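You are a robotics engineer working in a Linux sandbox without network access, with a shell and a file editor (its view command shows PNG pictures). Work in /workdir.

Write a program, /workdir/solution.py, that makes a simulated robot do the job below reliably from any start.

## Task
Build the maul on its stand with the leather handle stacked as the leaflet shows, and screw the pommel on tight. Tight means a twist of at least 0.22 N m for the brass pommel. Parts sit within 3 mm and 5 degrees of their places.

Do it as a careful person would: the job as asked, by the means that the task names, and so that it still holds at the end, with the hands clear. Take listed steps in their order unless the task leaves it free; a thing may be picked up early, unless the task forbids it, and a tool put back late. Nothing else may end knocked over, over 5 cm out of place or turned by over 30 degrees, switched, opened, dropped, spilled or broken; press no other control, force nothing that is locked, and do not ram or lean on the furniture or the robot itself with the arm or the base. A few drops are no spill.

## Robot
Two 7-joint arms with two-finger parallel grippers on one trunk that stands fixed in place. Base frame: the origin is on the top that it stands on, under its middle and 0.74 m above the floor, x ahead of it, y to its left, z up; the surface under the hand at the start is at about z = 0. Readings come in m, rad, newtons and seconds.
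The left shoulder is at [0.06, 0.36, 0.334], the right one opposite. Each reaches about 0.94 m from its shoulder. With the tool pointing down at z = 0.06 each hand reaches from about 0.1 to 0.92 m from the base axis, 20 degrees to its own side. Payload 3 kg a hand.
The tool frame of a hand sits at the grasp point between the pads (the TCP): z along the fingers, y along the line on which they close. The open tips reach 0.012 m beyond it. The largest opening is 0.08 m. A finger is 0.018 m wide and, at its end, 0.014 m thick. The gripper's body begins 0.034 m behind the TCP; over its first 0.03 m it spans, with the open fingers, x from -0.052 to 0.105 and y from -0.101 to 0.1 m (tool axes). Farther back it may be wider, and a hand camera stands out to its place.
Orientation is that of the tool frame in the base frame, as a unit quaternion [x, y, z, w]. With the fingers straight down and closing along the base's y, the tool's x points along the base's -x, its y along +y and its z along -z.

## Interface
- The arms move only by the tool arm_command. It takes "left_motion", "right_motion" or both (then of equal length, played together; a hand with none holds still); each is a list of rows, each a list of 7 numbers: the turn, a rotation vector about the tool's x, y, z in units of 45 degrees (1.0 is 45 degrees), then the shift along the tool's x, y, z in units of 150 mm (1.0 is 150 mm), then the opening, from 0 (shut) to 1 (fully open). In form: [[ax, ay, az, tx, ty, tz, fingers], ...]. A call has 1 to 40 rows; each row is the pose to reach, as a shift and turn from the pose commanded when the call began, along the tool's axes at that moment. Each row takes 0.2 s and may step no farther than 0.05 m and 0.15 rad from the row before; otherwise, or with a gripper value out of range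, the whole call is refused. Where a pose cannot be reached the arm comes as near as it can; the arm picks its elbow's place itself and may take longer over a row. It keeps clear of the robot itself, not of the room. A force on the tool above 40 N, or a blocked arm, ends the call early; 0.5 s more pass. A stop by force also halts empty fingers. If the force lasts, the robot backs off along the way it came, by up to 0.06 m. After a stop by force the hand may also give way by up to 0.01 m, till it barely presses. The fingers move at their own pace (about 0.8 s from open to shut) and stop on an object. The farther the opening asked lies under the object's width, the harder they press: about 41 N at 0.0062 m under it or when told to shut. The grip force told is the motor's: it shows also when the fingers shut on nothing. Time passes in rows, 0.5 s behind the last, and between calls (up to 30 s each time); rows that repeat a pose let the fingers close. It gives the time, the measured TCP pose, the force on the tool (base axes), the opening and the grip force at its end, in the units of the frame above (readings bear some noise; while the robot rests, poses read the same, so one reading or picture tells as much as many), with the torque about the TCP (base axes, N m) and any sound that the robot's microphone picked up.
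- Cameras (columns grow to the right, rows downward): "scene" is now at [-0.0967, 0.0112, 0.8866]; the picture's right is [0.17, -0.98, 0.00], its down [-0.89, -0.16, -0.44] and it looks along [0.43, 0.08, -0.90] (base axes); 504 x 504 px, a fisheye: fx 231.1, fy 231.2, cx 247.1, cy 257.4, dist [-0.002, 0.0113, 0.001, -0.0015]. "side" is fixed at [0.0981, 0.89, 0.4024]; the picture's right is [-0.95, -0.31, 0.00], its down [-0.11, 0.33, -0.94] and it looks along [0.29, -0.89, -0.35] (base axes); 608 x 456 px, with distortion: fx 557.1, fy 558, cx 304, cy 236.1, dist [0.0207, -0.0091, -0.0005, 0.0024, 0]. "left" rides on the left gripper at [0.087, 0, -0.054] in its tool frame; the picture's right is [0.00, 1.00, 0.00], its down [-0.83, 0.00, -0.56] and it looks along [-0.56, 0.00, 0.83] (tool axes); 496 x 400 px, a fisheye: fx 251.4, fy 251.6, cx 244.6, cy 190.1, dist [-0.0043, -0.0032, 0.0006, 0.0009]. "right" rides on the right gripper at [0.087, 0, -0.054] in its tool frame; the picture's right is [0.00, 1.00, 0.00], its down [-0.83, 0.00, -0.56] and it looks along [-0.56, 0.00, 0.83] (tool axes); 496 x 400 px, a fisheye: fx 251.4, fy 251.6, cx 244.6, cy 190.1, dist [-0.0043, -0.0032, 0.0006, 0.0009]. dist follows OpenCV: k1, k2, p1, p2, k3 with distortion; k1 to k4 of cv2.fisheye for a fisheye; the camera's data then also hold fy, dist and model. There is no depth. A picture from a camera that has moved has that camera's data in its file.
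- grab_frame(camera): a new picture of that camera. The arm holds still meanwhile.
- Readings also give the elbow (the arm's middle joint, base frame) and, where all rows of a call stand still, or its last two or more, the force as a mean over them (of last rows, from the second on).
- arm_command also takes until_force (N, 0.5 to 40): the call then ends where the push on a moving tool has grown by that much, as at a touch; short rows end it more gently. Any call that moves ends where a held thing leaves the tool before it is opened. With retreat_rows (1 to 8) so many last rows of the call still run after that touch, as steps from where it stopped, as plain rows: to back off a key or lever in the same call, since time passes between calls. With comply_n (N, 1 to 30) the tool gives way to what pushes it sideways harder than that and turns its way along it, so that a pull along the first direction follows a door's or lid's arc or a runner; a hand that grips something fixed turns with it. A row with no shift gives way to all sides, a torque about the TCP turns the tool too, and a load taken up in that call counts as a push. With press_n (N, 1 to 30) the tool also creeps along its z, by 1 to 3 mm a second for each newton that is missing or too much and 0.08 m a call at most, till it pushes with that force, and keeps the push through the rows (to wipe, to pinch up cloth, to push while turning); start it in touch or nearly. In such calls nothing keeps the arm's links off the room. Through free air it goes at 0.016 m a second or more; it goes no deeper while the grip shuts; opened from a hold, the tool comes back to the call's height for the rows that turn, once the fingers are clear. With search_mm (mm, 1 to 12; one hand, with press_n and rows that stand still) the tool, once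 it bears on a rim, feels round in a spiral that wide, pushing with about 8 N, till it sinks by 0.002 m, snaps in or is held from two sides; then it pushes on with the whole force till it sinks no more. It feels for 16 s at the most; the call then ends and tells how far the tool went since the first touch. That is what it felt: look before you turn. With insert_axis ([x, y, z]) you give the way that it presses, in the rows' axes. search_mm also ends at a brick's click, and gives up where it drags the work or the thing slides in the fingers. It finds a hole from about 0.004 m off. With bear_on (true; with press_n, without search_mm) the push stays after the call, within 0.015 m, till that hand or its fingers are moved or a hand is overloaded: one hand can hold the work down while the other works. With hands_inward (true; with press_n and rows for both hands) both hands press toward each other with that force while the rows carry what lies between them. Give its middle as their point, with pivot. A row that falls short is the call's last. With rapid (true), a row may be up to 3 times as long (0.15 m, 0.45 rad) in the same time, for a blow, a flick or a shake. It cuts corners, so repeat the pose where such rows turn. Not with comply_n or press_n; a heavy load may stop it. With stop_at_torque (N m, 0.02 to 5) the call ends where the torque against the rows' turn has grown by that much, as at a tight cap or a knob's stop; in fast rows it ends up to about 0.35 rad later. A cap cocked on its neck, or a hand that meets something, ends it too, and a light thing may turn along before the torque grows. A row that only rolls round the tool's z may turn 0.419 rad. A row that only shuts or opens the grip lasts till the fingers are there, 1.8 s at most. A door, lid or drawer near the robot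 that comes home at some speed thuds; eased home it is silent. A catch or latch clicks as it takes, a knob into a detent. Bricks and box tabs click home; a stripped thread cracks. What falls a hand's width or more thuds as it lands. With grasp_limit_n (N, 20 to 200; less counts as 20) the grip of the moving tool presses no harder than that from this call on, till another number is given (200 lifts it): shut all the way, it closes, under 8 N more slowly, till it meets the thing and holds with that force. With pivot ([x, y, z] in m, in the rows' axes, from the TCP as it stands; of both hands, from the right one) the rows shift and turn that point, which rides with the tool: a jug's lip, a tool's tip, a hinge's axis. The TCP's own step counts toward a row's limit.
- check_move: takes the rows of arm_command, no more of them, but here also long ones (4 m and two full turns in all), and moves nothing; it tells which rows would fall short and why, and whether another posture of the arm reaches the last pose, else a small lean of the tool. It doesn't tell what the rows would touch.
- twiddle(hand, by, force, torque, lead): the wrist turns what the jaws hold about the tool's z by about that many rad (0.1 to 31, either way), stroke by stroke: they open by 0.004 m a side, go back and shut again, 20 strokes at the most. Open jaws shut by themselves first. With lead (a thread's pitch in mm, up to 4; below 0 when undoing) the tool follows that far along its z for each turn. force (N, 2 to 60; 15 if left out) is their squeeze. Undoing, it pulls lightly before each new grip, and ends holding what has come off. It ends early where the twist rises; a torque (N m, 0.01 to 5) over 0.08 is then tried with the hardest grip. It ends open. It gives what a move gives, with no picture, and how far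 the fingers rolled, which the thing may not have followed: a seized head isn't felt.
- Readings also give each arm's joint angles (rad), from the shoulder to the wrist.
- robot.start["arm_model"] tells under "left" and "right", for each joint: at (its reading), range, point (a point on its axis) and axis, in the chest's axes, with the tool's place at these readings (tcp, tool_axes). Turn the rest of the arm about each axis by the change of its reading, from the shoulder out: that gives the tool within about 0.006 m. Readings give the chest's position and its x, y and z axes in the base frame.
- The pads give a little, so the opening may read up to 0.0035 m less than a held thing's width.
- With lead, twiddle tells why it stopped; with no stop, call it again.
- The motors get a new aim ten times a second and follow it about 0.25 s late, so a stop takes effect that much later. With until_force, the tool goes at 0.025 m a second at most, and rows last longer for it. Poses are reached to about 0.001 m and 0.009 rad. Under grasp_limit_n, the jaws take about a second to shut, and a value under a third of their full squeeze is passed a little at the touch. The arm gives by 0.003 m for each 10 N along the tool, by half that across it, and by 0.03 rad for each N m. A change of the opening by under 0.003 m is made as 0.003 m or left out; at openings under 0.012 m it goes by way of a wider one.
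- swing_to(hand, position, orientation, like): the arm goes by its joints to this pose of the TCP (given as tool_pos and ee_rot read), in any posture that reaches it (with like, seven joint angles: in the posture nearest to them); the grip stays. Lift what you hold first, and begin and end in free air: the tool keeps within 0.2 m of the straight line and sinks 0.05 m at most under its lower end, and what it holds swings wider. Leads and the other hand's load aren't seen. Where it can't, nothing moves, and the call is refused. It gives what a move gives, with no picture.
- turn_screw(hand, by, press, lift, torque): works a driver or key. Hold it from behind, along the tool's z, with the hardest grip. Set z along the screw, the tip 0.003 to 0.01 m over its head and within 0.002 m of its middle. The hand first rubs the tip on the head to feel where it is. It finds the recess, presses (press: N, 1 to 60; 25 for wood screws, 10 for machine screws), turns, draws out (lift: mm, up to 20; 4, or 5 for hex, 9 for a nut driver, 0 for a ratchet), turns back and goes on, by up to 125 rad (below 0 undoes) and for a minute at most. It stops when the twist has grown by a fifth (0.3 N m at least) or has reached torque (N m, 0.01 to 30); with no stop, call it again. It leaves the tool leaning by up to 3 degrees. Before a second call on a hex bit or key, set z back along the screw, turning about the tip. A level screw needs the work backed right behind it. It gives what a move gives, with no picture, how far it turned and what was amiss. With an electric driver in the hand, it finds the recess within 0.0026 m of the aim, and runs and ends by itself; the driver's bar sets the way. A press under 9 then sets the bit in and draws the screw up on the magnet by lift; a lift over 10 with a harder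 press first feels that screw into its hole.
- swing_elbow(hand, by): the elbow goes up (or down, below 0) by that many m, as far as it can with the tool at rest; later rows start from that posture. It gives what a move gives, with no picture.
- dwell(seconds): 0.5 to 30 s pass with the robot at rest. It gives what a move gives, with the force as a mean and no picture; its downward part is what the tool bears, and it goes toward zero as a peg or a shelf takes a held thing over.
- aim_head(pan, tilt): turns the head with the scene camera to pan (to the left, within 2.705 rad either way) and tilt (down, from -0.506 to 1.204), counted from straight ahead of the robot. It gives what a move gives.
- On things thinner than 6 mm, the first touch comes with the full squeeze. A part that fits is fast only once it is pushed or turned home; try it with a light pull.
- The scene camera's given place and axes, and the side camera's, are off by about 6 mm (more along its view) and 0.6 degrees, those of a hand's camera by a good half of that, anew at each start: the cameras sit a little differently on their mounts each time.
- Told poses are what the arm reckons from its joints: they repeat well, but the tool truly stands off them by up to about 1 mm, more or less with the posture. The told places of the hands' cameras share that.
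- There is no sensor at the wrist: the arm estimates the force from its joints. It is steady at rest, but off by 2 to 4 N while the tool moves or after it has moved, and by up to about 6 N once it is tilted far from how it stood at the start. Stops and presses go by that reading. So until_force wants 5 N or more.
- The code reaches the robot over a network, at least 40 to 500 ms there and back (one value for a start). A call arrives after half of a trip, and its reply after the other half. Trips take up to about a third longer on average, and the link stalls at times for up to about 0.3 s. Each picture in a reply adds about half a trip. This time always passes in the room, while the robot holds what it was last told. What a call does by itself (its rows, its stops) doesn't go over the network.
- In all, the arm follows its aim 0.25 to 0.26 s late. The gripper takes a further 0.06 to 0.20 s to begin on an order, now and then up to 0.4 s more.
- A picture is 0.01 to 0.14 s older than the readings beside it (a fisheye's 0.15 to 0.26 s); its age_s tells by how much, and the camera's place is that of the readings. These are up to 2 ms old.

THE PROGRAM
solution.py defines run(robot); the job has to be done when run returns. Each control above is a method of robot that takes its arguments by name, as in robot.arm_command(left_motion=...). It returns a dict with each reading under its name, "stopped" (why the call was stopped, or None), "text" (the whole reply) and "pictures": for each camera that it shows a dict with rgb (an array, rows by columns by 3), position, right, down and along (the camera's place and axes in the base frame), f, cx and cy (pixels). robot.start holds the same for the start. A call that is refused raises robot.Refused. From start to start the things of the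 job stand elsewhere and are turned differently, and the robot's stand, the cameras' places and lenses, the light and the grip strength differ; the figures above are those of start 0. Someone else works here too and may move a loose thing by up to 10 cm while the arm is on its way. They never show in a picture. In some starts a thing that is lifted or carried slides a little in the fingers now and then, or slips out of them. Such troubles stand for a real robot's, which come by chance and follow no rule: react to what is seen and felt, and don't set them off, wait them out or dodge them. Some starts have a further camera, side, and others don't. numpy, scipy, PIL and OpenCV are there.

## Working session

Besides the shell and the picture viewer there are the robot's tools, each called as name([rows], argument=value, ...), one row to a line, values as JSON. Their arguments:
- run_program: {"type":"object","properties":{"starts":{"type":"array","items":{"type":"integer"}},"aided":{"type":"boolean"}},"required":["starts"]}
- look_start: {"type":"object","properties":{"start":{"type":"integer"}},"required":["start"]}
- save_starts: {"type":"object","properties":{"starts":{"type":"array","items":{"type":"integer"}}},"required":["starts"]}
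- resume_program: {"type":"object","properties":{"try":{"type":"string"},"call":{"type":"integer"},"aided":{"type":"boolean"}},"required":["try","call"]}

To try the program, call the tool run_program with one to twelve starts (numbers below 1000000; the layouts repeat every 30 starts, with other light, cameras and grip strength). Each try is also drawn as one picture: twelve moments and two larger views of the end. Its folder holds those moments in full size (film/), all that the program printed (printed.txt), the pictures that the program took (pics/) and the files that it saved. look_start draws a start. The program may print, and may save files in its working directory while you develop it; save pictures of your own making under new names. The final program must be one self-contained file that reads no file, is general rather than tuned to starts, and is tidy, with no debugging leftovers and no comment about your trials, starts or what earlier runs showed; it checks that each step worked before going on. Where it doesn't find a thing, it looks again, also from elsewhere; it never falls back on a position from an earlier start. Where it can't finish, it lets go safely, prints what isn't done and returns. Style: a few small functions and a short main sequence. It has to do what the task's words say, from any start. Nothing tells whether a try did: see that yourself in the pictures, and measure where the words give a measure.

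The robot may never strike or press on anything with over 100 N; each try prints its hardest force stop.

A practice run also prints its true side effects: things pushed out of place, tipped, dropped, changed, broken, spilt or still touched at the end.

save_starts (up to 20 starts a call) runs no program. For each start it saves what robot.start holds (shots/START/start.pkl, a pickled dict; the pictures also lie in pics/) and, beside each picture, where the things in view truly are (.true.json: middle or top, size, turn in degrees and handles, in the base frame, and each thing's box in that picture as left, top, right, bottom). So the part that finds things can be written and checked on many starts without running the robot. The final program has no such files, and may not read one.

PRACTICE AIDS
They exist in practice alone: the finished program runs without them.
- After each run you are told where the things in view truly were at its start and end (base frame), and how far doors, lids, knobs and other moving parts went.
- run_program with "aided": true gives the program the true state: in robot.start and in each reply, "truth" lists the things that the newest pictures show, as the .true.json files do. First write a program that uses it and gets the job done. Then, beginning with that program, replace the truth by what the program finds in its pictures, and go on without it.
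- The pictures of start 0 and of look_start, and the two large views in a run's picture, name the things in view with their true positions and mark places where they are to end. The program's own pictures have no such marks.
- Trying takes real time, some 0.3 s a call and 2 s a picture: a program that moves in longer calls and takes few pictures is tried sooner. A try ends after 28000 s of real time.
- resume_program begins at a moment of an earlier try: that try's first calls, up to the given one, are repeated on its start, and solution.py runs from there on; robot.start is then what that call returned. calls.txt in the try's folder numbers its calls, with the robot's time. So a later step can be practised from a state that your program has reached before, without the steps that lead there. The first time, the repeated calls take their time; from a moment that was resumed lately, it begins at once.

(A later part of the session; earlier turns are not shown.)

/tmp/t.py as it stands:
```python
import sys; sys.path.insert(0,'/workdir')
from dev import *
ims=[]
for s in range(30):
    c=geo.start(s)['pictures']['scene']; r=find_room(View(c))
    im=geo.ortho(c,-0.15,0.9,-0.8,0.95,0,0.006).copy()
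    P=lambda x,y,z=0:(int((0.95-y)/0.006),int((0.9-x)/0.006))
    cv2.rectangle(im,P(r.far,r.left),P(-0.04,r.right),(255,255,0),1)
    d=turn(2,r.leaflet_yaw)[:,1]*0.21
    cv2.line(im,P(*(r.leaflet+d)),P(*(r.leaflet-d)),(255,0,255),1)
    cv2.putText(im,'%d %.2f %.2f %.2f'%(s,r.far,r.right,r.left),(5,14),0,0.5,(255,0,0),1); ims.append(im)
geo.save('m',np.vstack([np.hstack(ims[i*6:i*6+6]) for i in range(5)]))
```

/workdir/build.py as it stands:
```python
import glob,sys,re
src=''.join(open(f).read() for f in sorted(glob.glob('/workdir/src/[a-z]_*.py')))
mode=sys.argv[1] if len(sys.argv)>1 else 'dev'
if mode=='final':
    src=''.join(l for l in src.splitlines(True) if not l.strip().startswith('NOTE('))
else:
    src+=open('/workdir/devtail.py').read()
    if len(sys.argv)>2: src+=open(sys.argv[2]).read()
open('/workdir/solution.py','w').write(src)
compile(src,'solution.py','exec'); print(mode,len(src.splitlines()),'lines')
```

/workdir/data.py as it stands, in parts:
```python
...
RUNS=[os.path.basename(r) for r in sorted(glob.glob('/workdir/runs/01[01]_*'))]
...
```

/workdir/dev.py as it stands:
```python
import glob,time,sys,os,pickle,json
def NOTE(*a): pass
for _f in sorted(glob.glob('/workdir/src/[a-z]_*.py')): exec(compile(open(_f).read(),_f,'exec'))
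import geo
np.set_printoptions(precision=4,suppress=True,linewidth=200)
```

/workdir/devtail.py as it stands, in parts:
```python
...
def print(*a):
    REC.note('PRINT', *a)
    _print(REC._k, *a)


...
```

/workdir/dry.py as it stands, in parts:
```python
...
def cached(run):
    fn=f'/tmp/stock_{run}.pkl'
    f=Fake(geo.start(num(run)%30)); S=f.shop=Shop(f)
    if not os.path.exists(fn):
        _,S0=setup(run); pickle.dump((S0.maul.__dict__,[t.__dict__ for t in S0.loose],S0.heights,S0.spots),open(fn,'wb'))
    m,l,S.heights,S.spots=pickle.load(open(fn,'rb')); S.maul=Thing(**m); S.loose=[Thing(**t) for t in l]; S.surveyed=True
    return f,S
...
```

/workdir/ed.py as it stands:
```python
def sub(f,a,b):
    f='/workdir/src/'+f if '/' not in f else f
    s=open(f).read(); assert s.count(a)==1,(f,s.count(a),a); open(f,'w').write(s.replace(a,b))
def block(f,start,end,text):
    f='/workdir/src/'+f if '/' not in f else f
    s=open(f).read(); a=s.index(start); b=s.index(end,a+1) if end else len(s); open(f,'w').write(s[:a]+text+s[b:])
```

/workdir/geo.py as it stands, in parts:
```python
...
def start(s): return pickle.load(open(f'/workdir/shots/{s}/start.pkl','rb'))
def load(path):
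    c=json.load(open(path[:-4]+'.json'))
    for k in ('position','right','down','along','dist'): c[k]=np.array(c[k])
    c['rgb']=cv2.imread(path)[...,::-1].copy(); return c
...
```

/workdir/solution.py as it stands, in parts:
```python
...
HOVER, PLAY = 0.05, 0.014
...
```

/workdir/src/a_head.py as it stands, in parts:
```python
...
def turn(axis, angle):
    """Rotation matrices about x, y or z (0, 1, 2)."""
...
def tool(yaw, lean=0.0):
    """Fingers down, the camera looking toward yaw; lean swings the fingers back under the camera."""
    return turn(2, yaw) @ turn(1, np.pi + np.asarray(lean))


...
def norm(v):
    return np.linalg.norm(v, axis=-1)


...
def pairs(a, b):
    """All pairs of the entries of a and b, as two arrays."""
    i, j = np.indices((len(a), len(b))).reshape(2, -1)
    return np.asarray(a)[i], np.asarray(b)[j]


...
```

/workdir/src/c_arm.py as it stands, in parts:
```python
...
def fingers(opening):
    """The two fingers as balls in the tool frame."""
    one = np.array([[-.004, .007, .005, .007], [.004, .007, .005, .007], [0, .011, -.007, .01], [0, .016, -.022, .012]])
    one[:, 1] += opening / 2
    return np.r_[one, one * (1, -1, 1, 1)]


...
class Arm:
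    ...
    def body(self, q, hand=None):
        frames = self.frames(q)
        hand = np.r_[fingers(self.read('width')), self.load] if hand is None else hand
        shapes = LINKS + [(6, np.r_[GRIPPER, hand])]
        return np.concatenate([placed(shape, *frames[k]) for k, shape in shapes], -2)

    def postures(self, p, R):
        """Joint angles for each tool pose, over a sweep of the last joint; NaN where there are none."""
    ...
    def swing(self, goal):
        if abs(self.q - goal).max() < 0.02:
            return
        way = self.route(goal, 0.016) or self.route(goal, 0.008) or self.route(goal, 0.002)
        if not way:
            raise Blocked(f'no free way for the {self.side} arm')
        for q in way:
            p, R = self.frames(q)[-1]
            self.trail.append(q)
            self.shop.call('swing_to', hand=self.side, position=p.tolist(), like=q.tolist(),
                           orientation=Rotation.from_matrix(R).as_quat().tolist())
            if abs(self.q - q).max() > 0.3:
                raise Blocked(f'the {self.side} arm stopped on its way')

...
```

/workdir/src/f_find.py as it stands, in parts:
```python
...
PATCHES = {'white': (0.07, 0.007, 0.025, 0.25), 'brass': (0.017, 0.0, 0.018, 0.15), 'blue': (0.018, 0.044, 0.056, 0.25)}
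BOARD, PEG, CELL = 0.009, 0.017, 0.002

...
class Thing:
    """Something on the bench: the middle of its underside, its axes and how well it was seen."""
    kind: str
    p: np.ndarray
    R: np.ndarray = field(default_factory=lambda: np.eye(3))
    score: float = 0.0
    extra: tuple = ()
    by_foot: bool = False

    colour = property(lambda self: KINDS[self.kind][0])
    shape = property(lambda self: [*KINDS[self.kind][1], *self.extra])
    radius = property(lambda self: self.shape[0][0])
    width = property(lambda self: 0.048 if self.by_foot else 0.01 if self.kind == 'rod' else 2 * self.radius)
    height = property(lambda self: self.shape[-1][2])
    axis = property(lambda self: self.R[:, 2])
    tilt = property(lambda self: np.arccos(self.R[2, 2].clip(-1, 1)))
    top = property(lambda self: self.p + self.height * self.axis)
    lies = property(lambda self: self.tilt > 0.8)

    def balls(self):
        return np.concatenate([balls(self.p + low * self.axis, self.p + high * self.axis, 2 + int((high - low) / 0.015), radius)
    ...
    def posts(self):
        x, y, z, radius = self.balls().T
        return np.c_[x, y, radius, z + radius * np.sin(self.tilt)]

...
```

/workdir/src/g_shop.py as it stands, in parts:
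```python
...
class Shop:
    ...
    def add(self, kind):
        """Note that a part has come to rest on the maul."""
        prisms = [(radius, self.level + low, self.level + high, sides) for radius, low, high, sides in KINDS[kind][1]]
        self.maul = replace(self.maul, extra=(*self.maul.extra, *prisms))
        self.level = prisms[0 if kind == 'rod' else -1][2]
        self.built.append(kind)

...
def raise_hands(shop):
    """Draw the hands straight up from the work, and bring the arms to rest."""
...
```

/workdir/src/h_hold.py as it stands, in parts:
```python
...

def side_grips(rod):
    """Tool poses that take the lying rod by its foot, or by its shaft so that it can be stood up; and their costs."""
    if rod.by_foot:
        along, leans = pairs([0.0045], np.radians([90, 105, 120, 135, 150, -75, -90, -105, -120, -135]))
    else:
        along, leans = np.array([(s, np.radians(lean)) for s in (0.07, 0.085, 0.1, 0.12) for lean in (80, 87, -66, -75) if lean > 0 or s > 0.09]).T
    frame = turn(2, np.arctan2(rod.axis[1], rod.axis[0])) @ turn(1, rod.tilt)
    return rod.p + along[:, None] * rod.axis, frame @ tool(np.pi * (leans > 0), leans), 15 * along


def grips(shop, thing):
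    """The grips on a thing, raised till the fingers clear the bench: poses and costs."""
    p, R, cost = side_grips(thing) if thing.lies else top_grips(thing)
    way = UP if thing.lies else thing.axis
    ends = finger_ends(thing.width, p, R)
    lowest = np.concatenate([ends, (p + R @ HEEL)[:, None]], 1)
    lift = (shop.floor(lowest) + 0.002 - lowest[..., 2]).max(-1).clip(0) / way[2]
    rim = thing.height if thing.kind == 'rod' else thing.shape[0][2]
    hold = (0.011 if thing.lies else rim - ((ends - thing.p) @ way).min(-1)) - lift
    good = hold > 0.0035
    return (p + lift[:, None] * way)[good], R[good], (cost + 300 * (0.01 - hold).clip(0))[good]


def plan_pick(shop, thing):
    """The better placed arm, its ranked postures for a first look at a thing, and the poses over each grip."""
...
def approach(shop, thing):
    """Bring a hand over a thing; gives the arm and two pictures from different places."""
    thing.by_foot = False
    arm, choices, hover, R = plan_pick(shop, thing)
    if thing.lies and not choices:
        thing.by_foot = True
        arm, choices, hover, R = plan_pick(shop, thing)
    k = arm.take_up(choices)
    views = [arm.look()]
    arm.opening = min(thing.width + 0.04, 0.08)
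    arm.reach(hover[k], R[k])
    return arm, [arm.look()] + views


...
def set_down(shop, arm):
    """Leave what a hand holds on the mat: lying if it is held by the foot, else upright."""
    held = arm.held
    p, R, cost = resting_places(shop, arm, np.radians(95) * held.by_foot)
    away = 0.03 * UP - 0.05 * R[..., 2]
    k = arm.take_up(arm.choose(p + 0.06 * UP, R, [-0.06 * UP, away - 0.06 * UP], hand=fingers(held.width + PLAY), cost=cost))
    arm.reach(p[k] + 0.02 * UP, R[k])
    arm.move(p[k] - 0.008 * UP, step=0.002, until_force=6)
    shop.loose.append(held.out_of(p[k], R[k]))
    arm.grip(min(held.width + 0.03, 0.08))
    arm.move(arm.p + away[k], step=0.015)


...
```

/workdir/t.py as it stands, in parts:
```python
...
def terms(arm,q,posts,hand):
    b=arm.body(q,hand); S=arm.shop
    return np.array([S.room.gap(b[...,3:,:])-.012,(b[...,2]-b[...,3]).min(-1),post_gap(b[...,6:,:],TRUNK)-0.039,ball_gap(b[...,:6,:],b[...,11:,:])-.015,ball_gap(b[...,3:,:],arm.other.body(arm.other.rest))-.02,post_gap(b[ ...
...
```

```bash
cd /workdir && cat > t5.py <<'E'
from dry import *
from t import terms
for run in RUNS:
    f,S=cached(run); raise_hands(S)
    th=[t for t in S.loose if t.kind=='rod'][0]
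    if not th.lies: continue
    print(run[9:],th.p.round(3),'top',th.top.round(3),'left %.3f far %.3f'%(S.room.left,S.room.far),'leaflet',S.room.leaflet.round(3),'%.0f'%np.degrees(S.room.leaflet_yaw))
    for th.by_foot in (False,True):
        p,R,c=grips(S,th); arm=S.left
        Q=arm.postures(p,R); i,j=np.nonzero(~np.isnan(Q).any(-1))
        if not len(i): continue
        T=terms(arm,Q[i,j],S.posts(th),fingers(th.width+PLAY)); m=T.min(0); seen=set()
        a,ch,_,_=plan_pick(S,th)
        print('   foot' if th.by_foot else '   shaft', 'plan',sorted({int(k) for _,k,_ in ch}), ch and ch[0][:2])
        for k in np.argsort(-m):
            if i[k] in seen: continue
            seen.add(i[k])
            print('       ',i[k],'along %.3f'%((p[i[k]]-th.p)@th.axis),'z',R[i[k]][:,2].round(2),'x',R[i[k]][:,0].round(2),(T[:,k]*1e3).round().astype(int))
            if len(seen)>3: break
E
python t5.py
```

```text
16 [0.318 0.615 0.026] top [ 0.332  0.806 -0.054] left 0.662 far 0.748 leaflet [0.485 0.09  0.   ] 2
   foot plan [8, 9] (np.float64(2.4827949530209956), np.int64(9))
        9 along 0.004 z [ 0.03  0.38 -0.92] x [-0.07 -0.92 -0.38] [ 19  11  68  73 495  48]
        8 along 0.004 z [ 0.01  0.13 -0.99] x [-0.07 -0.99 -0.13] [  4  11  88  80 498  62]
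        4 along 0.004 z [ 0.04  0.61 -0.79] x [0.06 0.79 0.61] [ -5  10 124 149 528  42]
        2 along 0.004 z [ 0.01  0.13 -0.99] x [0.07 0.99 0.13] [-21  11  99  97 520  76]
3 [0.478 0.264 0.022] top [0.684 0.255 0.003] left 0.570 far 0.760 leaflet [ 0.548 -0.082  0.   ] 0
   shaft plan [0, 1, 2, 3, 4, 5, 7, 9, 11] (np.float64(2.962462993009945), np.int64(0))
        6 along 0.100 z [-0.49  0.02 -0.87] x [-0.87  0.04  0.49] [  4   4 173 202 275 105]
        11 along 0.120 z [-0.34  0.02 -0.94] x [-0.94  0.04  0.35] [  5   3 174 198 282 103]
        7 along 0.100 z [-0.34  0.02 -0.94] x [-0.94  0.04  0.35] [  6   3 178 198 327  91]
        1 along 0.070 z [-0.14  0.01 -0.99] x [ 0.99 -0.04 -0.14] [ 17   3 185 210 452  83]
   foot plan [0, 1, 5, 6, 7] (np.float64(0.8820184467641523), np.int64(5))
        0 along 0.004 z [-0.09  0.   -1.  ] x [ 0.99 -0.05 -0.09] [ 67   9 180 184 434  21]
        6 along 0.004 z [-0.09  0.   -1.  ] x [-0.99  0.05  0.09] [ 67   9  78 127 281  21]
        1 along 0.004 z [ 0.17 -0.01 -0.99] x [ 0.98 -0.04  0.17] [ 80   9 180 234 336  20]
        7 along 0.004 z [ 0.17 -0.01 -0.99] x [-0.98  0.04 -0.17] [ 80   9 153 144 386  20]
10 [0.477 0.447 0.024] top [0.682 0.427 0.006] left 0.662 far 0.752 leaflet [0.536 0.107 0.   ] 2
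   shaft plan [1] (np.float64(3.1973939205368804), np.int64(1))
        1 along 0.070 z [-0.14  0.01 -0.99] x [ 0.99 -0.1  -0.14] [  1   5 179 231 550  94]
        0 along 0.070 z [-0.26  0.03 -0.97] x [ 0.96 -0.1  -0.26] [ -3   5 183 223 533 102]
        3 along 0.085 z [-0.14  0.01 -0.99] x [ 0.99 -0.1  -0.14] [ -5   4 185 192 436 108]
        2 along 0.085 z [-0.26  0.03 -0.97] x [ 0.96 -0.1  -0.26] [ -7   4 176 240 556 117]
   foot plan [0, 1, 5, 6, 7] (np.float64(0.7647800682629291), np.int64(5))
        6 along 0.005 z [-0.08  0.01 -1.  ] x [-0.99  0.1   0.08] [ 54  11 147 120 313  29]
        0 along 0.005 z [-0.08  0.01 -1.  ] x [ 0.99 -0.1  -0.08] [ 21  11 181 219 554  29]
        1 along 0.005 z [ 0.18 -0.02 -0.98] x [ 0.98 -0.1   0.18] [ 67  11 180 148 539  12]
        7 along 0.005 z [ 0.18 -0.02 -0.98] x [-0.98  0.1  -0.18] [ 67  11 152 156 510  12]
17 [0.275 0.572 0.027] top [ 0.269  0.775 -0.013] left 0.678 far 0.696 leaflet [0.439 0.016 0.   ] 2
   shaft plan [] []
        0 along 0.069 z [ 0.01 -0.36 -0.93] x [-0.03  0.93 -0.36] [-62   3 125  96 477 115]
        1 along 0.070 z [ 0.01 -0.24 -0.97] x [-0.03  0.97 -0.24] [-62   3 110  82 473 111]
        2 along 0.084 z [ 0.01 -0.36 -0.93] x [-0.03  0.93 -0.36] [-62   3 134 106 484 129]
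        3 along 0.084 z [ 0.01 -0.24 -0.97] x [-0.03  0.97 -0.24] [-62   3 118  92 481 122]
   foot plan [3, 6, 8] (np.float64(6.867396297182902), np.int64(8))
        7 along 0.004 z [-0.    0.07 -1.  ] x [ 0.03 -1.   -0.07] [ 60  14  27  14 277  36]
        2 along 0.004 z [-0.01  0.33 -0.95] x [-0.03  0.95  0.33] [ 25  13  33  39 307  43]
        4 along 0.004 z [-0.02  0.75 -0.66] x [-0.02  0.66  0.75] [ 74  13  45  43 271  16]
        3 along 0.004 z [-0.02  0.56 -0.83] x [-0.02  0.83  0.56] [ 38  13  80  66 549  31]
23 [0.485 0.349 0.022] top [0.688 0.39  0.005] left 0.570 far 0.740 leaflet [0.481 0.031 0.   ] -2
   shaft plan [0, 1, 2, 3, 4, 5, 9] (np.float64(2.9158366502194095), np.int64(1))
        1 along 0.070 z [-0.13 -0.03 -0.99] x [ 0.97  0.2  -0.13] [  4   4 180 168 334 115]
        0 along 0.070 z [-0.25 -0.05 -0.97] x [ 0.95  0.19 -0.25] [  6   3 177 176 329 123]
        7 along 0.100 z [-0.33 -0.07 -0.94] x [-0.92 -0.19  0.33] [ 14   3 172 186 295 120]
        8 along 0.120 z [-0.25 -0.05 -0.97] x [ 0.95  0.19 -0.25] [  9   3 180 200 389 164]
   foot plan [2, 3, 8] (np.float64(4.265598929703709), np.int64(2))
        7 along 0.004 z [ 0.18  0.04 -0.98] x [-0.96 -0.19 -0.18] [ -1   9 126 113 404  20]
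        1 along 0.004 z [ 0.18  0.04 -0.98] x [0.96 0.19 0.18] [ -1   9 135 122 411  56]
        6 along 0.004 z [-0.08 -0.02 -1.  ] x [-0.98 -0.2   0.08] [ -6   9 149 127 318  31]
        0 along 0.004 z [-0.08 -0.02 -1.  ] x [ 0.98  0.2  -0.08] [ -6   9 152 130 340  59]
24 [0.358 0.533 0.026] top [ 0.364  0.735 -0.017] left 0.630 far 0.740 leaflet [0.5   0.014 0.   ] -2
   shaft plan [] []
        0 along 0.069 z [-0.01 -0.37 -0.93] x [ 0.03  0.93 -0.37] [-62   3 144 115 417 161]
        1 along 0.069 z [-0.01 -0.26 -0.97] x [ 0.03  0.97 -0.26] [-62   3 119  98 351 113]
   foot plan [3, 4, 9] (np.float64(2.9248518533161336), np.int64(4))
        7 along 0.004 z [ 0.    0.05 -1.  ] x [-0.03 -1.   -0.05] [ 60  12  53  44 253  63]
        1 along 0.004 z [ 0.    0.05 -1.  ] x [0.03 1.   0.05] [ 30  12  92  91 498  89]
        2 along 0.004 z [ 0.01  0.31 -0.95] x [0.03 0.95 0.31] [ 39  12  63  50 255  72]
        8 along 0.004 z [ 0.01  0.31 -0.95] x [-0.03 -0.95 -0.31] [ 79  12 117 104 409  41]
26 [0.466 0.503 0.022] top [0.672 0.515 0.006] left 0.662 far 0.732 leaflet [0.497 0.142 0.   ] -2
   shaft plan [1] (np.float64(3.000285597501732), np.int64(1))
        1 along 0.070 z [-0.13 -0.01 -0.99] x [ 0.99  0.06 -0.13] [ 32   4 187 195 493  87]
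        0 along 0.070 z [-0.25 -0.01 -0.97] x [ 0.97  0.06 -0.25] [ 33   4 186 208 514  92]
        11 along 0.120 z [-0.33 -0.02 -0.94] x [-0.94 -0.05  0.33] [  5   3 172 191 351 119]
        7 along 0.100 z [-0.33 -0.02 -0.94] x [-0.94 -0.05  0.33] [ 25   3 175 195 387 108]
   foot plan [0, 1, 2, 5, 6, 7, 8] (np.float64(0.8483982043610392), np.int64(5))
        6 along 0.005 z [-0.08 -0.   -1.  ] x [-1.   -0.06  0.08] [ 51  10 150 123 330  38]
        0 along 0.005 z [-0.08 -0.   -1.  ] x [ 1.    0.06 -0.08] [ 25  10 185 207 537  38]
        7 along 0.005 z [ 0.18  0.01 -0.98] x [-0.98 -0.06 -0.18] [ 58   9 118  99 263  32]
        1 along 0.005 z [ 0.18  0.01 -0.98] x [0.98 0.06 0.18] [ 58   9 128 105 308  32]
6 [0.475 0.486 0.025] top [0.677 0.442 0.009] left 0.666 far 0.752 leaflet [ 0.502 -0.014  0.   ] 10
   shaft plan [0, 1, 2, 3, 4, 5, 7, 8, 9, 11] (np.float64(2.567912979957666), np.int64(7))
        1 along 0.070 z [-0.13  0.03 -0.99] x [ 0.97 -0.21 -0.13] [ 86   7 188 198 481  65]
        0 along 0.070 z [-0.24  0.05 -0.97] x [ 0.95 -0.21 -0.25] [ 19   7 176 239 558  69]
        3 along 0.085 z [-0.13  0.03 -0.99] x [ 0.97 -0.21 -0.13] [ 71   6 172 166 306  75]
        2 along 0.085 z [-0.24  0.05 -0.97] x [ 0.95 -0.21 -0.25] [ 66   6 186 213 492  79]
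   foot plan [0, 2, 5, 6, 7] (np.float64(0.6974586415517133), np.int64(5))
        0 along 0.004 z [-0.07  0.02 -1.  ] x [ 0.97 -0.21 -0.08] [ 64  12 182 197 527  42]
        6 along 0.004 z [-0.07  0.02 -1.  ] x [-0.97  0.21  0.08] [ 84  12 179 179 505  18]
        1 along 0.004 z [ 0.18 -0.04 -0.98] x [ 0.96 -0.21  0.18] [ 35  12 181 236 488  41]
        5 along 0.004 z [-0.32  0.07 -0.94] x [-0.92  0.2   0.33] [129  11 177 158 336  39]
8 [0.477 0.382 0.024] top [0.683 0.373 0.006] left 0.666 far 0.744 leaflet [0.457 0.085 0.   ] 2
   shaft plan [] []
        1 along 0.070 z [-0.14  0.01 -0.99] x [ 0.99 -0.04 -0.14] [-45   5 188 191 435 119]
        0 along 0.070 z [-0.26  0.01 -0.97] x [ 0.97 -0.04 -0.26] [-45   5 174 241 564 127]
        2 along 0.085 z [-0.26  0.01 -0.97] x [ 0.97 -0.04 -0.26] [-45   4 181 189 371 140]
        3 along 0.085 z [-0.14  0.01 -0.99] x [ 0.99 -0.04 -0.14] [-45   4 184 182 384 132]
   foot plan [] []
        1 along 0.005 z [ 0.18 -0.01 -0.98] x [ 0.98 -0.04  0.18] [-17  11 145 141 459  50]
        7 along 0.005 z [ 0.18 -0.01 -0.98] x [-0.98  0.04 -0.18] [-17  11 125 114 450  22]
        6 along 0.005 z [-0.08  0.   -1.  ] x [-1.    0.04  0.08] [-33  11 173 153 425  46]
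        0 along 0.005 z [-0.08  0.   -1.  ] x [ 1.   -0.04 -0.08] [-33  11 172 160 440  67]
```

```bash
cd /workdir && python -c "
import pickle,cv2,numpy as np
ims=[]
for s in (8,16,17,24):
    st=pickle.load(open(f'shots/{s}/start.pkl','rb'))
    im=st['pictures']['left']['rgb']; ims.append(im)
cv2.imwrite('v/m.png',cv2.resize(np.vstack([np.hstack(ims[:2]),np.hstack(ims[2:])]),None,fx=1.4,fy=1.4)[...,::-1])
"
```

```text
(no output)
```

View /workdir/v/m.png

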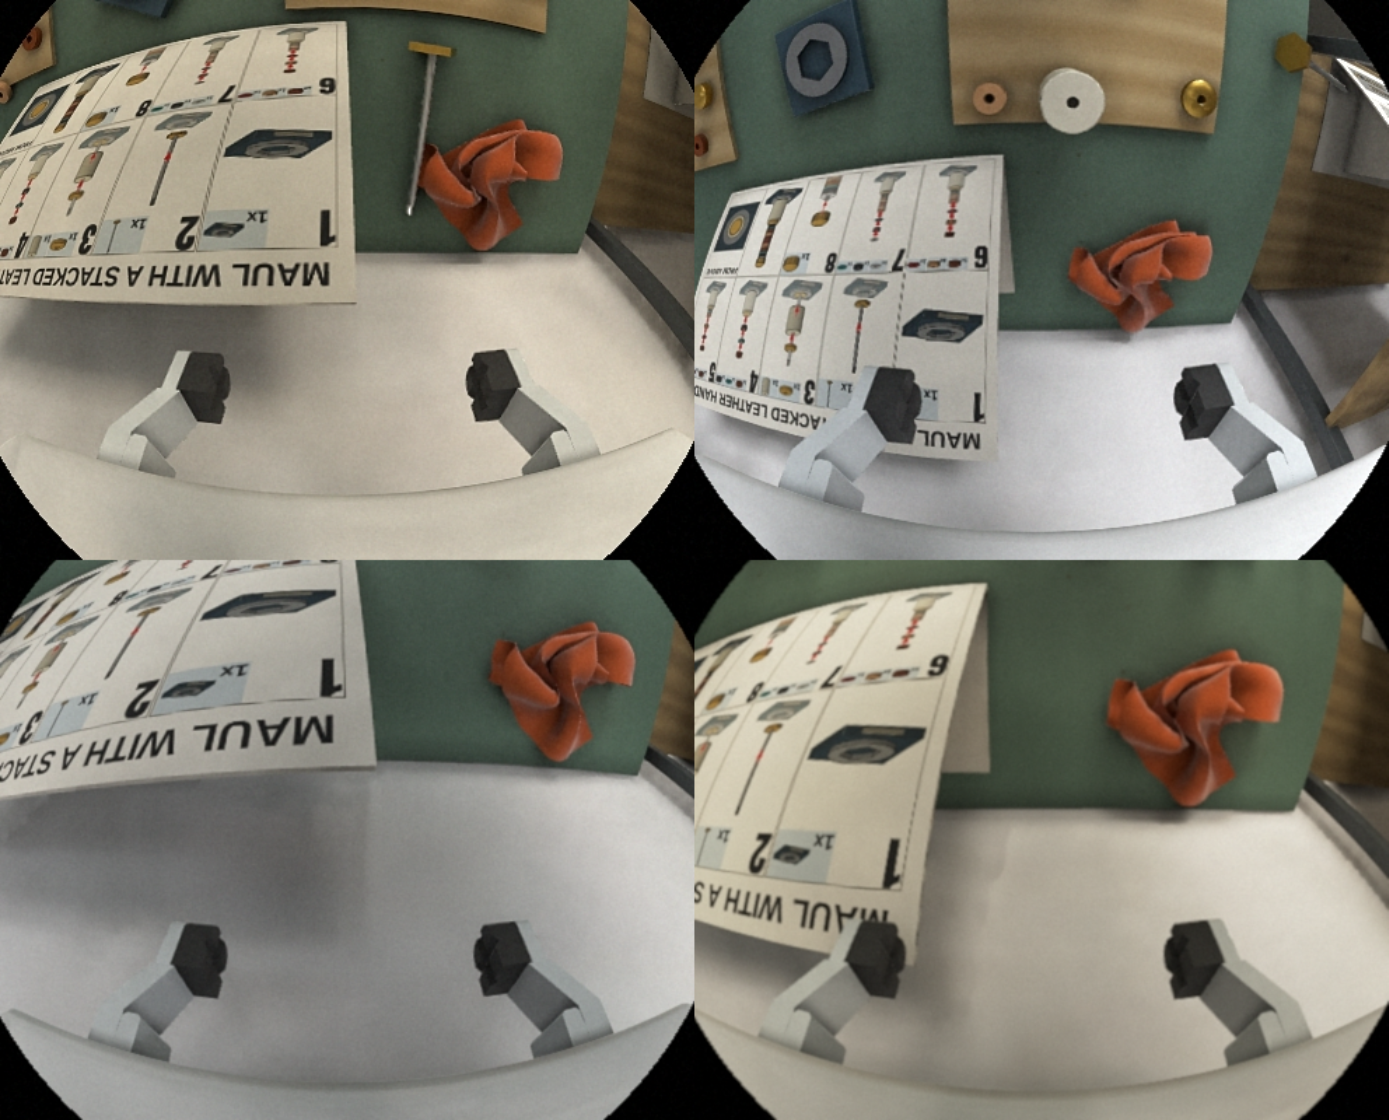

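```bash
cd /workdir && python - <<'E'
from ed import *
sub('f_find.py',"    by_foot: bool = False\n","    taken_by: str = 'shaft'\n")
sub('f_find.py',"0.048 if self.by_foot else 0.01 if self.kind == 'rod' else 2 * self.radius","ROD_WIDTHS[self.taken_by] if self.kind == 'rod' else 2 * self.radius")
sub('f_find.py',"BOARD, PEG, CELL =","ROD_WIDTHS = {'shaft': 0.01, 'rim': 0.048, 'faces': 0.009}\nBOARD, PEG, CELL =")
block('h_hold.py','def side_grips','def grips','''def side_grips(rod):
    """Tool poses that take the lying rod by its shaft so that it can be stood up, or by its foot's rim or faces; and their costs."""
    frame = turn(2, np.arctan2(rod.axis[1], rod.axis[0])) @ turn(1, rod.tilt)
    if rod.taken_by == 'faces':
        leans, flips = pairs(np.radians([0, 15, -15, 30, -30]), (np.pi / 2, -np.pi / 2))
        R = frame @ turn(2, leans) @ turn(1, np.pi / 2) @ turn(2, flips)
        return rod.p + 0.0045 * rod.axis - 0.019 * R[..., 2], R, leans ** 2
    if rod.taken_by == 'rim':
        along, leans = pairs([0.0045], np.radians([90, 105, 120, 135, 150, -75, -90, -105, -120]))
    else:
        along, leans = np.array([(s, np.radians(lean)) for s in (0.07, 0.085, 0.1, 0.12) for lean in (80, 87, -66, -75) if lean > 0 or s > 0.09]).T
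    return rod.p + along[:, None] * rod.axis, frame @ tool(np.pi * (leans > 0), leans), 15 * along


''')
sub('h_hold.py','''    thing.by_foot = False
    arm, choices, hover, R = plan_pick(shop, thing)
    if thing.lies and not choices:
        thing.by_foot = True
        arm, choices, hover, R = plan_pick(shop, thing)
''','''    for thing.taken_by in ROD_WIDTHS:
        arm, choices, hover, R = plan_pick(shop, thing)
        if choices or not thing.lies:
            break
''')
sub('h_hold.py',"np.radians(95) * held.by_foot","np.radians(95) * (held.taken_by != 'shaft')")
sub('c_arm.py',"            if abs(self.q - q).max() > 0.3:\n","            if norm(self.body(self.q) - self.body(q)).max() > 0.06:\n")
sub('c_arm.py',"        if abs(self.q - goal).max() < 0.02:\n","        if norm(self.body(self.q) - self.body(goal)).max() < 0.01:\n")
E
grep -n by_foot src/*.py; sed -i "s/S.maul=Thing(\*\*m); S.loose=\[Thing(\*\*t) for t in l\]/[t.pop('by_foot',0) for t in [m,*l]]; S.maul=Thing(**m); S.loose=[Thing(**t) for t in l]/" dry.py; python dry.py 8 16 17 24; grep -h "OFF" runs/019*/log.txt | cut -c1-330 | head -20
```

```text
16 rodL120 rodR79 rodL39 blaL48 turL47 tanL70 natL29 tanR48 swings 70 12s
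17 no free way for the left arm
no free way for the left arm
rodL120 rodL79 rodL14 turL47 natL48 pomL14 swings 69 26s
24 rodL150 rodR80 rodR15 turL47 blaR69 swings 66 7s
8 no free way for the left arm
rodL90 rodR87 rodL14 blaR54 turL48 tanR47 blaL70 swings 67 21s
```

```bash
cd /workdir && python build.py dev
```

```text
dev 1283 lines
```

run_program(starts=[5,8,10,14,17,19,23,24], aided=true)

```text
start 5: the program ran to its end; ended at 633 s after 380 calls; force stops 0; side effects: none; picture: runs/023_start5/film.png
truly, at the start (base frame, m): maul stand middle [0.354, 0.065, 0.013], turned 130.0 degrees; maul rod middle [0.332, 0.473, 0.113], turned 145.0 degrees; maul head middle [0.458, 0.416, 0.041], turned -52.0 degrees; brass bolster middle [0.364, 0.232, 0.014], turned -141.0 degrees; black leather disc middle [0.156, -0.122, 0.006], turned -71.0 degrees; turquoise leather spacer middle [0.26, 0.415, 0.02], turned -90.0 degrees; tan leather disc middle [0.407, -0.224, 0.015], turned -58.0 degrees; natural leather disc middle [0.377, 0.365, 0.015], turned -101.0 degrees; red leather spacer middle [0.26, -0.13, 0.02], turned -90.0 degrees; tan leather disc middle [0.214, 0.524, 0.012], turned -100.0 degrees; red leather spacer middle [0.33, -0.34, 0.02], turned -90.0 degrees; natural leather disc middle [0.4, -0.147, 0.015], turned 47.0 degrees; tan leather disc middle [0.26, -0.285, 0.015], turned 170.0 degrees; turquoise leather spacer middle [0.33, -0.27, 0.02], turned -90.0 degrees; black leather disc middle [0.216, 0.47, 0.013], turned -164.0 degrees; steel washer middle [0.26, -0.2, 0.019], turned -90.0 degrees
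truly, at the end (base frame, m): maul stand middle [0.353, 0.065, 0.013], turned 129.0 degrees; maul rod middle [0.353, 0.065, 0.122], turned 73.0 degrees; maul head middle [0.354, 0.065, 0.062], turned -54.0 degrees; brass bolster middle [0.353, 0.065, 0.102], turned 128.0 degrees; black leather disc middle [0.354, 0.065, 0.114], turned -105.0 degrees; turquoise leather spacer middle [0.353, 0.065, 0.122], turned -93.0 degrees; tan leather disc middle [0.353, 0.065, 0.131], turned -46.0 degrees; natural leather disc middle [0.353, 0.065, 0.177], turned -107.0 degrees; red leather spacer middle [0.353, 0.065, 0.151], turned -153.0 degrees; tan leather disc middle [0.353, 0.065, 0.16], turned 60.0 degrees; red leather spacer middle [0.353, 0.065, 0.168], turned -123.0 degrees; natural leather disc middle [0.353, 0.065, 0.143], turned 44.0 degrees; tan leather disc middle [0.353, 0.065, 0.189], turned 124.0 degrees; turquoise leather spacer middle [0.353, 0.065, 0.197], turned -80.0 degrees; black leather disc middle [0.353, 0.065, 0.206], turned -153.0 degrees; steel washer middle [0.353, 0.065, 0.213], turned -123.0 degrees
182 no free way for the left arm
182 no free way for the left arm
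378 The maul is built and its pommel is tight.
calls 380 real 1040 cpu 73

start 8: the program ran to its end; ended at 729 s after 417 calls; force stops 0; side effects: none; picture: runs/023_start8/film.png
truly, at the start (base frame, m): maul stand middle [0.353, 0.069, 0.013], turned -118.0 degrees; maul rod middle [0.581, 0.376, 0.014], turned -3.0 degrees; maul head middle [0.34, 0.49, 0.044], turned 21.0 degrees; brass bolster middle [0.373, 0.411, 0.015], turned -47.0 degrees; black leather disc middle [0.132, -0.251, 0.006], turned 167.0 degrees; turquoise leather spacer middle [0.26, 0.41, 0.02], turned -90.0 degrees; tan leather disc middle [0.39, -0.121, 0.015], turned -137.0 degrees; natural leather disc middle [0.362, 0.326, 0.015], turned 81.0 degrees; red leather spacer middle [0.26, -0.13, 0.02], turned -90.0 degrees; tan leather disc middle [0.387, 0.241, 0.015], turned -166.0 degrees; red leather spacer middle [0.33, -0.34, 0.02], turned -90.0 degrees; natural leather disc middle [0.446, -0.211, 0.013], turned 159.0 degrees; tan leather disc middle [0.261, -0.283, 0.015], turned -123.0 degrees; turquoise leather spacer middle [0.33, -0.27, 0.02], turned -90.0 degrees; black leather disc middle [0.208, 0.423, 0.011], turned -179.0 degrees; steel washer middle [0.26, -0.2, 0.019], turned -90.0 degrees
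truly, at the end (base frame, m): maul stand middle [0.353, 0.069, 0.013], turned -119.0 degrees; maul rod middle [0.353, 0.069, 0.122], turned -55.0 degrees; maul head middle [0.353, 0.07, 0.062], turned 10.0 degrees; brass bolster middle [0.352, 0.069, 0.102], turned -57.0 degrees; black leather disc middle [0.352, 0.07, 0.114], turned 98.0 degrees; turquoise leather spacer middle [0.352, 0.07, 0.122], turned -112.0 degrees; tan leather disc middle [0.352, 0.07, 0.131], turned -119.0 degrees; natural leather disc middle [0.352, 0.069, 0.177], turned 156.0 degrees; red leather spacer middle [0.352, 0.07, 0.151], turned -145.0 degrees; tan leather disc middle [0.352, 0.069, 0.16], turned 139.0 degrees; red leather spacer middle [0.352, 0.07, 0.168], turned -55.0 degrees; natural leather disc middle [0.353, 0.07, 0.143], turned 65.0 degrees; tan leather disc middle [0.352, 0.069, 0.189], turned -176.0 degrees; turquoise leather spacer middle [0.352, 0.069, 0.197], turned -55.0 degrees; black leather disc middle [0.352, 0.069, 0.206], turned 113.0 degrees; steel washer middle [0.352, 0.069, 0.213], turned -130.0 degrees
42 no free way for the left arm
42 no free way for the left arm
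42 no free way for the left arm
415 The maul is built and its pommel is tight.
calls 417 real 1157 cpu 85

start 10: the program ran to its end; ended at 586 s after 388 calls; force stops 0; side effects: none; picture: runs/023_start10/film.png
truly, at the start (base frame, m): maul stand middle [0.344, 0.087, 0.013], turned -94.0 degrees; maul rod middle [0.579, 0.435, 0.014], turned -100.0 degrees; maul head middle [0.392, 0.353, 0.044], turned -17.0 degrees; brass bolster middle [0.387, 0.252, 0.015], turned 116.0 degrees; black leather disc middle [0.154, -0.138, 0.006], turned 93.0 degrees; turquoise leather spacer middle [0.26, 0.41, 0.02], turned -90.0 degrees; tan leather disc middle [0.319, -0.134, 0.015], turned 74.0 degrees; natural leather disc middle [0.26, 0.27, 0.015], turned -90.0 degrees; red leather spacer middle [0.26, -0.13, 0.02], turned -90.0 degrees; tan leather disc middle [0.336, 0.505, 0.015], turned -46.0 degrees; red leather spacer middle [0.33, -0.34, 0.02], turned -90.0 degrees; natural leather disc middle [0.396, -0.173, 0.015], turned -101.0 degrees; tan leather disc middle [0.155, -0.258, 0.006], turned 153.0 degrees; turquoise leather spacer middle [0.33, -0.27, 0.02], turned -90.0 degrees; black leather disc middle [0.209, 0.48, 0.011], turned 42.0 degrees; steel washer middle [0.26, -0.2, 0.019], turned -90.0 degrees
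truly, at the end (base frame, m): maul stand middle [0.344, 0.087, 0.013], turned -95.0 degrees; maul rod middle [0.344, 0.087, 0.122], turned 89.0 degrees; maul head middle [0.344, 0.087, 0.062], turned -2.0 degrees; brass bolster middle [0.344, 0.087, 0.102], turned 114.0 degrees; black leather disc middle [0.344, 0.087, 0.206], turned 64.0 degrees; turquoise leather spacer middle [0.344, 0.087, 0.122], turned -99.0 degrees; tan leather disc middle [0.344, 0.087, 0.16], turned 78.0 degrees; natural leather disc middle [0.344, 0.087, 0.143], turned -89.0 degrees; red leather spacer middle [0.344, 0.088, 0.168], turned -118.0 degrees; tan leather disc middle [0.344, 0.088, 0.131], turned -38.0 degrees; red leather spacer middle [0.344, 0.087, 0.151], turned -59.0 degrees; natural leather disc middle [0.344, 0.087, 0.177], turned -86.0 degrees; tan leather disc middle [0.344, 0.087, 0.189], turned 106.0 degrees; turquoise leather spacer middle [0.344, 0.087, 0.197], turned -75.0 degrees; black leather disc middle [0.344, 0.087, 0.114], turned 54.0 degrees; steel washer middle [0.344, 0.088, 0.213], turned -91.0 degrees
386 The maul is built and its pommel is tight.
calls 388 real 1006 cpu 59

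start 14: the program ran to its end; ended at 624 s after 374 calls; force stops 0; side effects: none; picture: runs/023_start14/film.png
truly, at the start (base frame, m): maul stand middle [0.312, 0.022, 0.013], turned 177.0 degrees; maul rod middle [0.363, 0.456, 0.113], turned -92.0 degrees; maul head middle [0.451, 0.415, 0.041], turned 139.0 degrees; brass bolster middle [0.374, 0.278, 0.015], turned 156.0 degrees; black leather disc middle [0.222, -0.276, 0.015], turned 19.0 degrees; turquoise leather spacer middle [0.258, 0.434, 0.02], turned -92.0 degrees; tan leather disc middle [0.422, -0.291, 0.015], turned -38.0 degrees; natural leather disc middle [0.365, 0.346, 0.015], turned 8.0 degrees; red leather spacer middle [0.26, -0.13, 0.02], turned -90.0 degrees; tan leather disc middle [0.284, 0.532, 0.015], turned 39.0 degrees; red leather spacer middle [0.33, -0.34, 0.02], turned -90.0 degrees; natural leather disc middle [0.362, -0.169, 0.015], turned -71.0 degrees; tan leather disc middle [0.119, -0.244, 0.006], turned -178.0 degrees; turquoise leather spacer middle [0.33, -0.27, 0.02], turned -90.0 degrees; black leather disc middle [0.397, 0.531, 0.015], turned -148.0 degrees; steel washer middle [0.26, -0.2, 0.019], turned -90.0 degrees
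truly, at the end (base frame, m): maul stand middle [0.312, 0.022, 0.013], turned 177.0 degrees; maul rod middle [0.312, 0.022, 0.122], turned -59.0 degrees; maul head middle [0.313, 0.022, 0.062], turned 110.0 degrees; brass bolster middle [0.313, 0.021, 0.102], turned 124.0 degrees; black leather disc middle [0.313, 0.022, 0.114], turned -15.0 degrees; turquoise leather spacer middle [0.313, 0.021, 0.122], turned -79.0 degrees; tan leather disc middle [0.313, 0.022, 0.189], turned -84.0 degrees; natural leather disc middle [0.313, 0.021, 0.177], turned -15.0 degrees; red leather spacer middle [0.313, 0.021, 0.151], turned -76.0 degrees; tan leather disc middle [0.313, 0.022, 0.16], turned 0.0 degrees; red leather spacer middle [0.313, 0.022, 0.168], turned -45.0 degrees; natural leather disc middle [0.312, 0.021, 0.143], turned -11.0 degrees; tan leather disc middle [0.312, 0.021, 0.131], turned 121.0 degrees; turquoise leather spacer middle [0.313, 0.022, 0.197], turned -60.0 degrees; black leather disc middle [0.313, 0.022, 0.206], turned 150.0 degrees; steel washer middle [0.313, 0.022, 0.213], turned -121.0 degrees
372 The maul is built and its pommel is tight.
calls 374 real 968 cpu 57

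start 17: the program ran to its end; ended at 810 s after 485 calls; force stops 0; side effects: none; picture: runs/023_start17/film.png
truly, at the start (base frame, m): maul stand middle [0.277, 0.024, 0.013], turned -30.0 degrees; maul rod middle [0.273, 0.673, 0.002], turned 91.0 degrees; maul head middle [0.388, 0.39, 0.044], turned -177.0 degrees; brass bolster middle [0.339, 0.255, 0.015], turned 23.0 degrees; black leather disc middle [0.1, -0.135, 0.006], turned 44.0 degrees; turquoise leather spacer middle [0.212, 0.424, 0.02], turned -91.0 degrees; tan leather disc middle [0.388, -0.31, 0.015], turned 71.0 degrees; natural leather disc middle [0.21, 0.284, 0.015], turned -91.0 degrees; red leather spacer middle [0.21, -0.13, 0.02], turned -90.0 degrees; tan leather disc middle [0.26, 0.438, 0.015], turned -11.0 degrees; red leather spacer middle [0.28, -0.34, 0.02], turned -90.0 degrees; natural leather disc middle [0.359, -0.102, 0.015], turned 121.0 degrees; tan leather disc middle [0.207, -0.312, 0.015], turned 98.0 degrees; turquoise leather spacer middle [0.28, -0.27, 0.02], turned -90.0 degrees; black leather disc middle [0.347, 0.503, 0.015], turned -159.0 degrees; steel washer middle [0.21, -0.2, 0.019], turned -90.0 degrees
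truly, at the end (base frame, m): maul stand middle [0.277, 0.024, 0.013], turned -30.0 degrees; maul rod middle [0.277, 0.024, 0.122], turned -86.0 degrees; maul head middle [0.277, 0.023, 0.062], turned -129.0 degrees; brass bolster middle [0.277, 0.024, 0.102], turned 42.0 degrees; black leather disc middle [0.277, 0.024, 0.206], turned 45.0 degrees; turquoise leather spacer middle [0.277, 0.023, 0.122], turned -171.0 degrees; tan leather disc middle [0.277, 0.024, 0.189], turned 69.0 degrees; natural leather disc middle [0.277, 0.024, 0.177], turned -108.0 degrees; red leather spacer middle [0.277, 0.024, 0.151], turned -111.0 degrees; tan leather disc middle [0.277, 0.024, 0.131], turned -24.0 degrees; red leather spacer middle [0.277, 0.024, 0.168], turned 51.0 degrees; natural leather disc middle [0.277, 0.024, 0.143], turned 28.0 degrees; tan leather disc middle [0.277, 0.024, 0.16], turned 93.0 degrees; turquoise leather spacer middle [0.277, 0.024, 0.197], turned -76.0 degrees; black leather disc middle [0.277, 0.023, 0.114], turned -141.0 degrees; steel washer middle [0.277, 0.024, 0.213], turned -93.0 degrees
57 the left hand fell short; trying again
79 the left hand fell short; trying again
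241 the right arm cannot get there; trying again
483 The maul is built and its pommel is tight.
calls 485 real 1216 cpu 103

start 19: the program ran to its end; ended at 657 s after 380 calls; force stops 0; side effects: none; picture: runs/023_start19/film.png
truly, at the start (base frame, m): maul stand middle [0.358, -0.196, 0.013], turned 153.0 degrees; maul rod middle [0.364, 0.333, 0.113], turned 89.0 degrees; maul head middle [0.358, 0.159, 0.044], turned -90.0 degrees; brass bolster middle [0.444, 0.211, 0.011], turned 106.0 degrees; black leather disc middle [0.235, -0.461, 0.015], turned -180.0 degrees; turquoise leather spacer middle [0.252, 0.224, 0.02], turned -90.0 degrees; tan leather disc middle [0.4, -0.538, 0.015], turned 58.0 degrees; natural leather disc middle [0.207, 0.322, 0.013], turned 125.0 degrees; red leather spacer middle [0.26, -0.33, 0.02], turned -90.0 degrees; tan leather disc middle [0.365, 0.06, 0.015], turned -119.0 degrees; red leather spacer middle [0.33, -0.54, 0.02], turned -90.0 degrees; natural leather disc middle [0.402, -0.339, 0.015], turned -92.0 degrees; tan leather disc middle [0.235, -0.555, 0.015], turned -40.0 degrees; turquoise leather spacer middle [0.33, -0.47, 0.02], turned -90.0 degrees; black leather disc middle [0.422, 0.274, 0.015], turned -86.0 degrees; steel washer middle [0.26, -0.4, 0.019], turned -90.0 degrees
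truly, at the end (base frame, m): maul stand middle [0.358, -0.196, 0.013], turned 153.0 degrees; maul rod middle [0.358, -0.197, 0.122], turned 153.0 degrees; maul head middle [0.359, -0.197, 0.062], turned 123.0 degrees; brass bolster middle [0.359, -0.196, 0.102], turned -8.0 degrees; black leather disc middle [0.358, -0.197, 0.114], turned -31.0 degrees; turquoise leather spacer middle [0.359, -0.197, 0.122], turned -42.0 degrees; tan leather disc middle [0.358, -0.197, 0.16], turned 91.0 degrees; natural leather disc middle [0.359, -0.197, 0.143], turned -154.0 degrees; red leather spacer middle [0.359, -0.197, 0.151], turned -94.0 degrees; tan leather disc middle [0.358, -0.197, 0.131], turned 123.0 degrees; red leather spacer middle [0.358, -0.196, 0.168], turned -57.0 degrees; natural leather disc middle [0.358, -0.196, 0.177], turned -71.0 degrees; tan leather disc middle [0.358, -0.196, 0.189], turned -52.0 degrees; turquoise leather spacer middle [0.358, -0.196, 0.197], turned -73.0 degrees; black leather disc middle [0.358, -0.197, 0.206], turned 142.0 degrees; steel washer middle [0.358, -0.197, 0.213], turned -58.0 degrees
27 it found no way there; nothing moved
377 The maul is built and its pommel is tight.
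calls 379 real 992 cpu 61

start 23: the program ran to its end; ended at 747 s after 399 calls; force stops 0; side effects: none; picture: runs/023_start23/film.png
truly, at the start (base frame, m): maul stand middle [0.326, -0.059, 0.013], turned 81.0 degrees; maul rod middle [0.587, 0.369, 0.014], turned 98.0 degrees; maul head middle [0.334, 0.363, 0.044], turned -89.0 degrees; brass bolster middle [0.417, 0.261, 0.015], turned 31.0 degrees; black leather disc middle [0.226, -0.35, 0.015], turned 12.0 degrees; turquoise leather spacer middle [0.256, 0.328, 0.02], turned -91.0 degrees; tan leather disc middle [0.248, -0.483, 0.014], turned -68.0 degrees; natural leather disc middle [0.365, 0.191, 0.015], turned 155.0 degrees; red leather spacer middle [0.26, -0.23, 0.02], turned -90.0 degrees; tan leather disc middle [0.258, 0.398, 0.015], turned -91.0 degrees; red leather spacer middle [0.33, -0.44, 0.02], turned -90.0 degrees; natural leather disc middle [0.377, -0.225, 0.015], turned -59.0 degrees; tan leather disc middle [0.21, -0.231, 0.011], turned 172.0 degrees; turquoise leather spacer middle [0.33, -0.37, 0.02], turned -90.0 degrees; black leather disc middle [0.254, 0.258, 0.015], turned -91.0 degrees; steel washer middle [0.26, -0.3, 0.019], turned -90.0 degrees
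truly, at the end (base frame, m): maul stand middle [0.326, -0.059, 0.013], turned 81.0 degrees; maul rod middle [0.326, -0.059, 0.122], turned -156.0 degrees; maul head middle [0.325, -0.058, 0.062], turned -79.0 degrees; brass bolster middle [0.326, -0.059, 0.102], turned 40.0 degrees; black leather disc middle [0.326, -0.058, 0.205], turned 36.0 degrees; turquoise leather spacer middle [0.326, -0.058, 0.197], turned -67.0 degrees; tan leather disc middle [0.326, -0.058, 0.189], turned -95.0 degrees; natural leather disc middle [0.326, -0.058, 0.177], turned 150.0 degrees; red leather spacer middle [0.326, -0.058, 0.151], turned -49.0 degrees; tan leather disc middle [0.326, -0.058, 0.16], turned -83.0 degrees; red leather spacer middle [0.326, -0.058, 0.168], turned -111.0 degrees; natural leather disc middle [0.326, -0.058, 0.143], turned -49.0 degrees; tan leather disc middle [0.326, -0.059, 0.131], turned 179.0 degrees; turquoise leather spacer middle [0.326, -0.059, 0.122], turned -125.0 degrees; black leather disc middle [0.326, -0.059, 0.114], turned -80.0 degrees; steel washer middle [0.326, -0.058, 0.213], turned -81.0 degrees
397 The maul is built and its pommel is tight.
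calls 399 real 1034 cpu 60

start 24: the program ran to its end; ended at 641 s after 411 calls; force stops 1, the hardest at 40 N; side effects: none; picture: runs/023_start24/film.png
truly, at the start (base frame, m): maul stand middle [0.356, 0.009, 0.013], turned 160.0 degrees; maul rod middle [0.362, 0.631, 0.0], turned 5.0 degrees; maul head middle [0.367, 0.258, 0.044], turned 117.0 degrees; brass bolster middle [0.453, 0.304, 0.011], turned -123.0 degrees; black leather disc middle [0.206, -0.381, 0.011], turned -64.0 degrees; turquoise leather spacer middle [0.26, 0.36, 0.02], turned -90.0 degrees; tan leather disc middle [0.348, -0.182, 0.015], turned -22.0 degrees; natural leather disc middle [0.26, 0.22, 0.015], turned -90.0 degrees; red leather spacer middle [0.26, -0.18, 0.02], turned -90.0 degrees; tan leather disc middle [0.368, 0.362, 0.015], turned 132.0 degrees; red leather spacer middle [0.33, -0.39, 0.02], turned -90.0 degrees; natural leather disc middle [0.382, -0.32, 0.015], turned 80.0 degrees; tan leather disc middle [0.193, -0.236, 0.006], turned -141.0 degrees; turquoise leather spacer middle [0.33, -0.32, 0.02], turned -90.0 degrees; black leather disc middle [0.438, 0.413, 0.015], turned -166.0 degrees; steel washer middle [0.26, -0.25, 0.019], turned -90.0 degrees
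truly, at the end (base frame, m): maul stand middle [0.356, 0.009, 0.013], turned 160.0 degrees; maul head middle [0.356, 0.009, 0.062], turned 100.0 degrees; brass bolster middle [0.356, 0.008, 0.102], turned 101.0 degrees; black leather disc middle [0.356, 0.009, 0.206], turned -76.0 degrees; turquoise leather spacer middle [0.356, 0.009, 0.122], turned -63.0 degrees; tan leather disc middle [0.356, 0.008, 0.131], turned -32.0 degrees; natural leather disc middle [0.356, 0.008, 0.143], turned -77.0 degrees; red leather spacer middle [0.356, 0.008, 0.151], turned -117.0 degrees; tan leather disc middle [0.356, 0.009, 0.16], turned 119.0 degrees; red leather spacer middle [0.356, 0.009, 0.168], turned -61.0 degrees; natural leather disc middle [0.356, 0.008, 0.177], turned 153.0 degrees; tan leather disc middle [0.356, 0.008, 0.189], turned -172.0 degrees; turquoise leather spacer middle [0.356, 0.008, 0.197], turned -76.0 degrees; black leather disc middle [0.356, 0.009, 0.114], turned 57.0 degrees; steel washer middle [0.356, 0.009, 0.213], turned -107.0 degrees; brass pommel middle [0.356, 0.008, 0.226], turned -148.0 degrees
409 The maul is built and its pommel is tight.
calls 411 real 1005 cpu 59
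```

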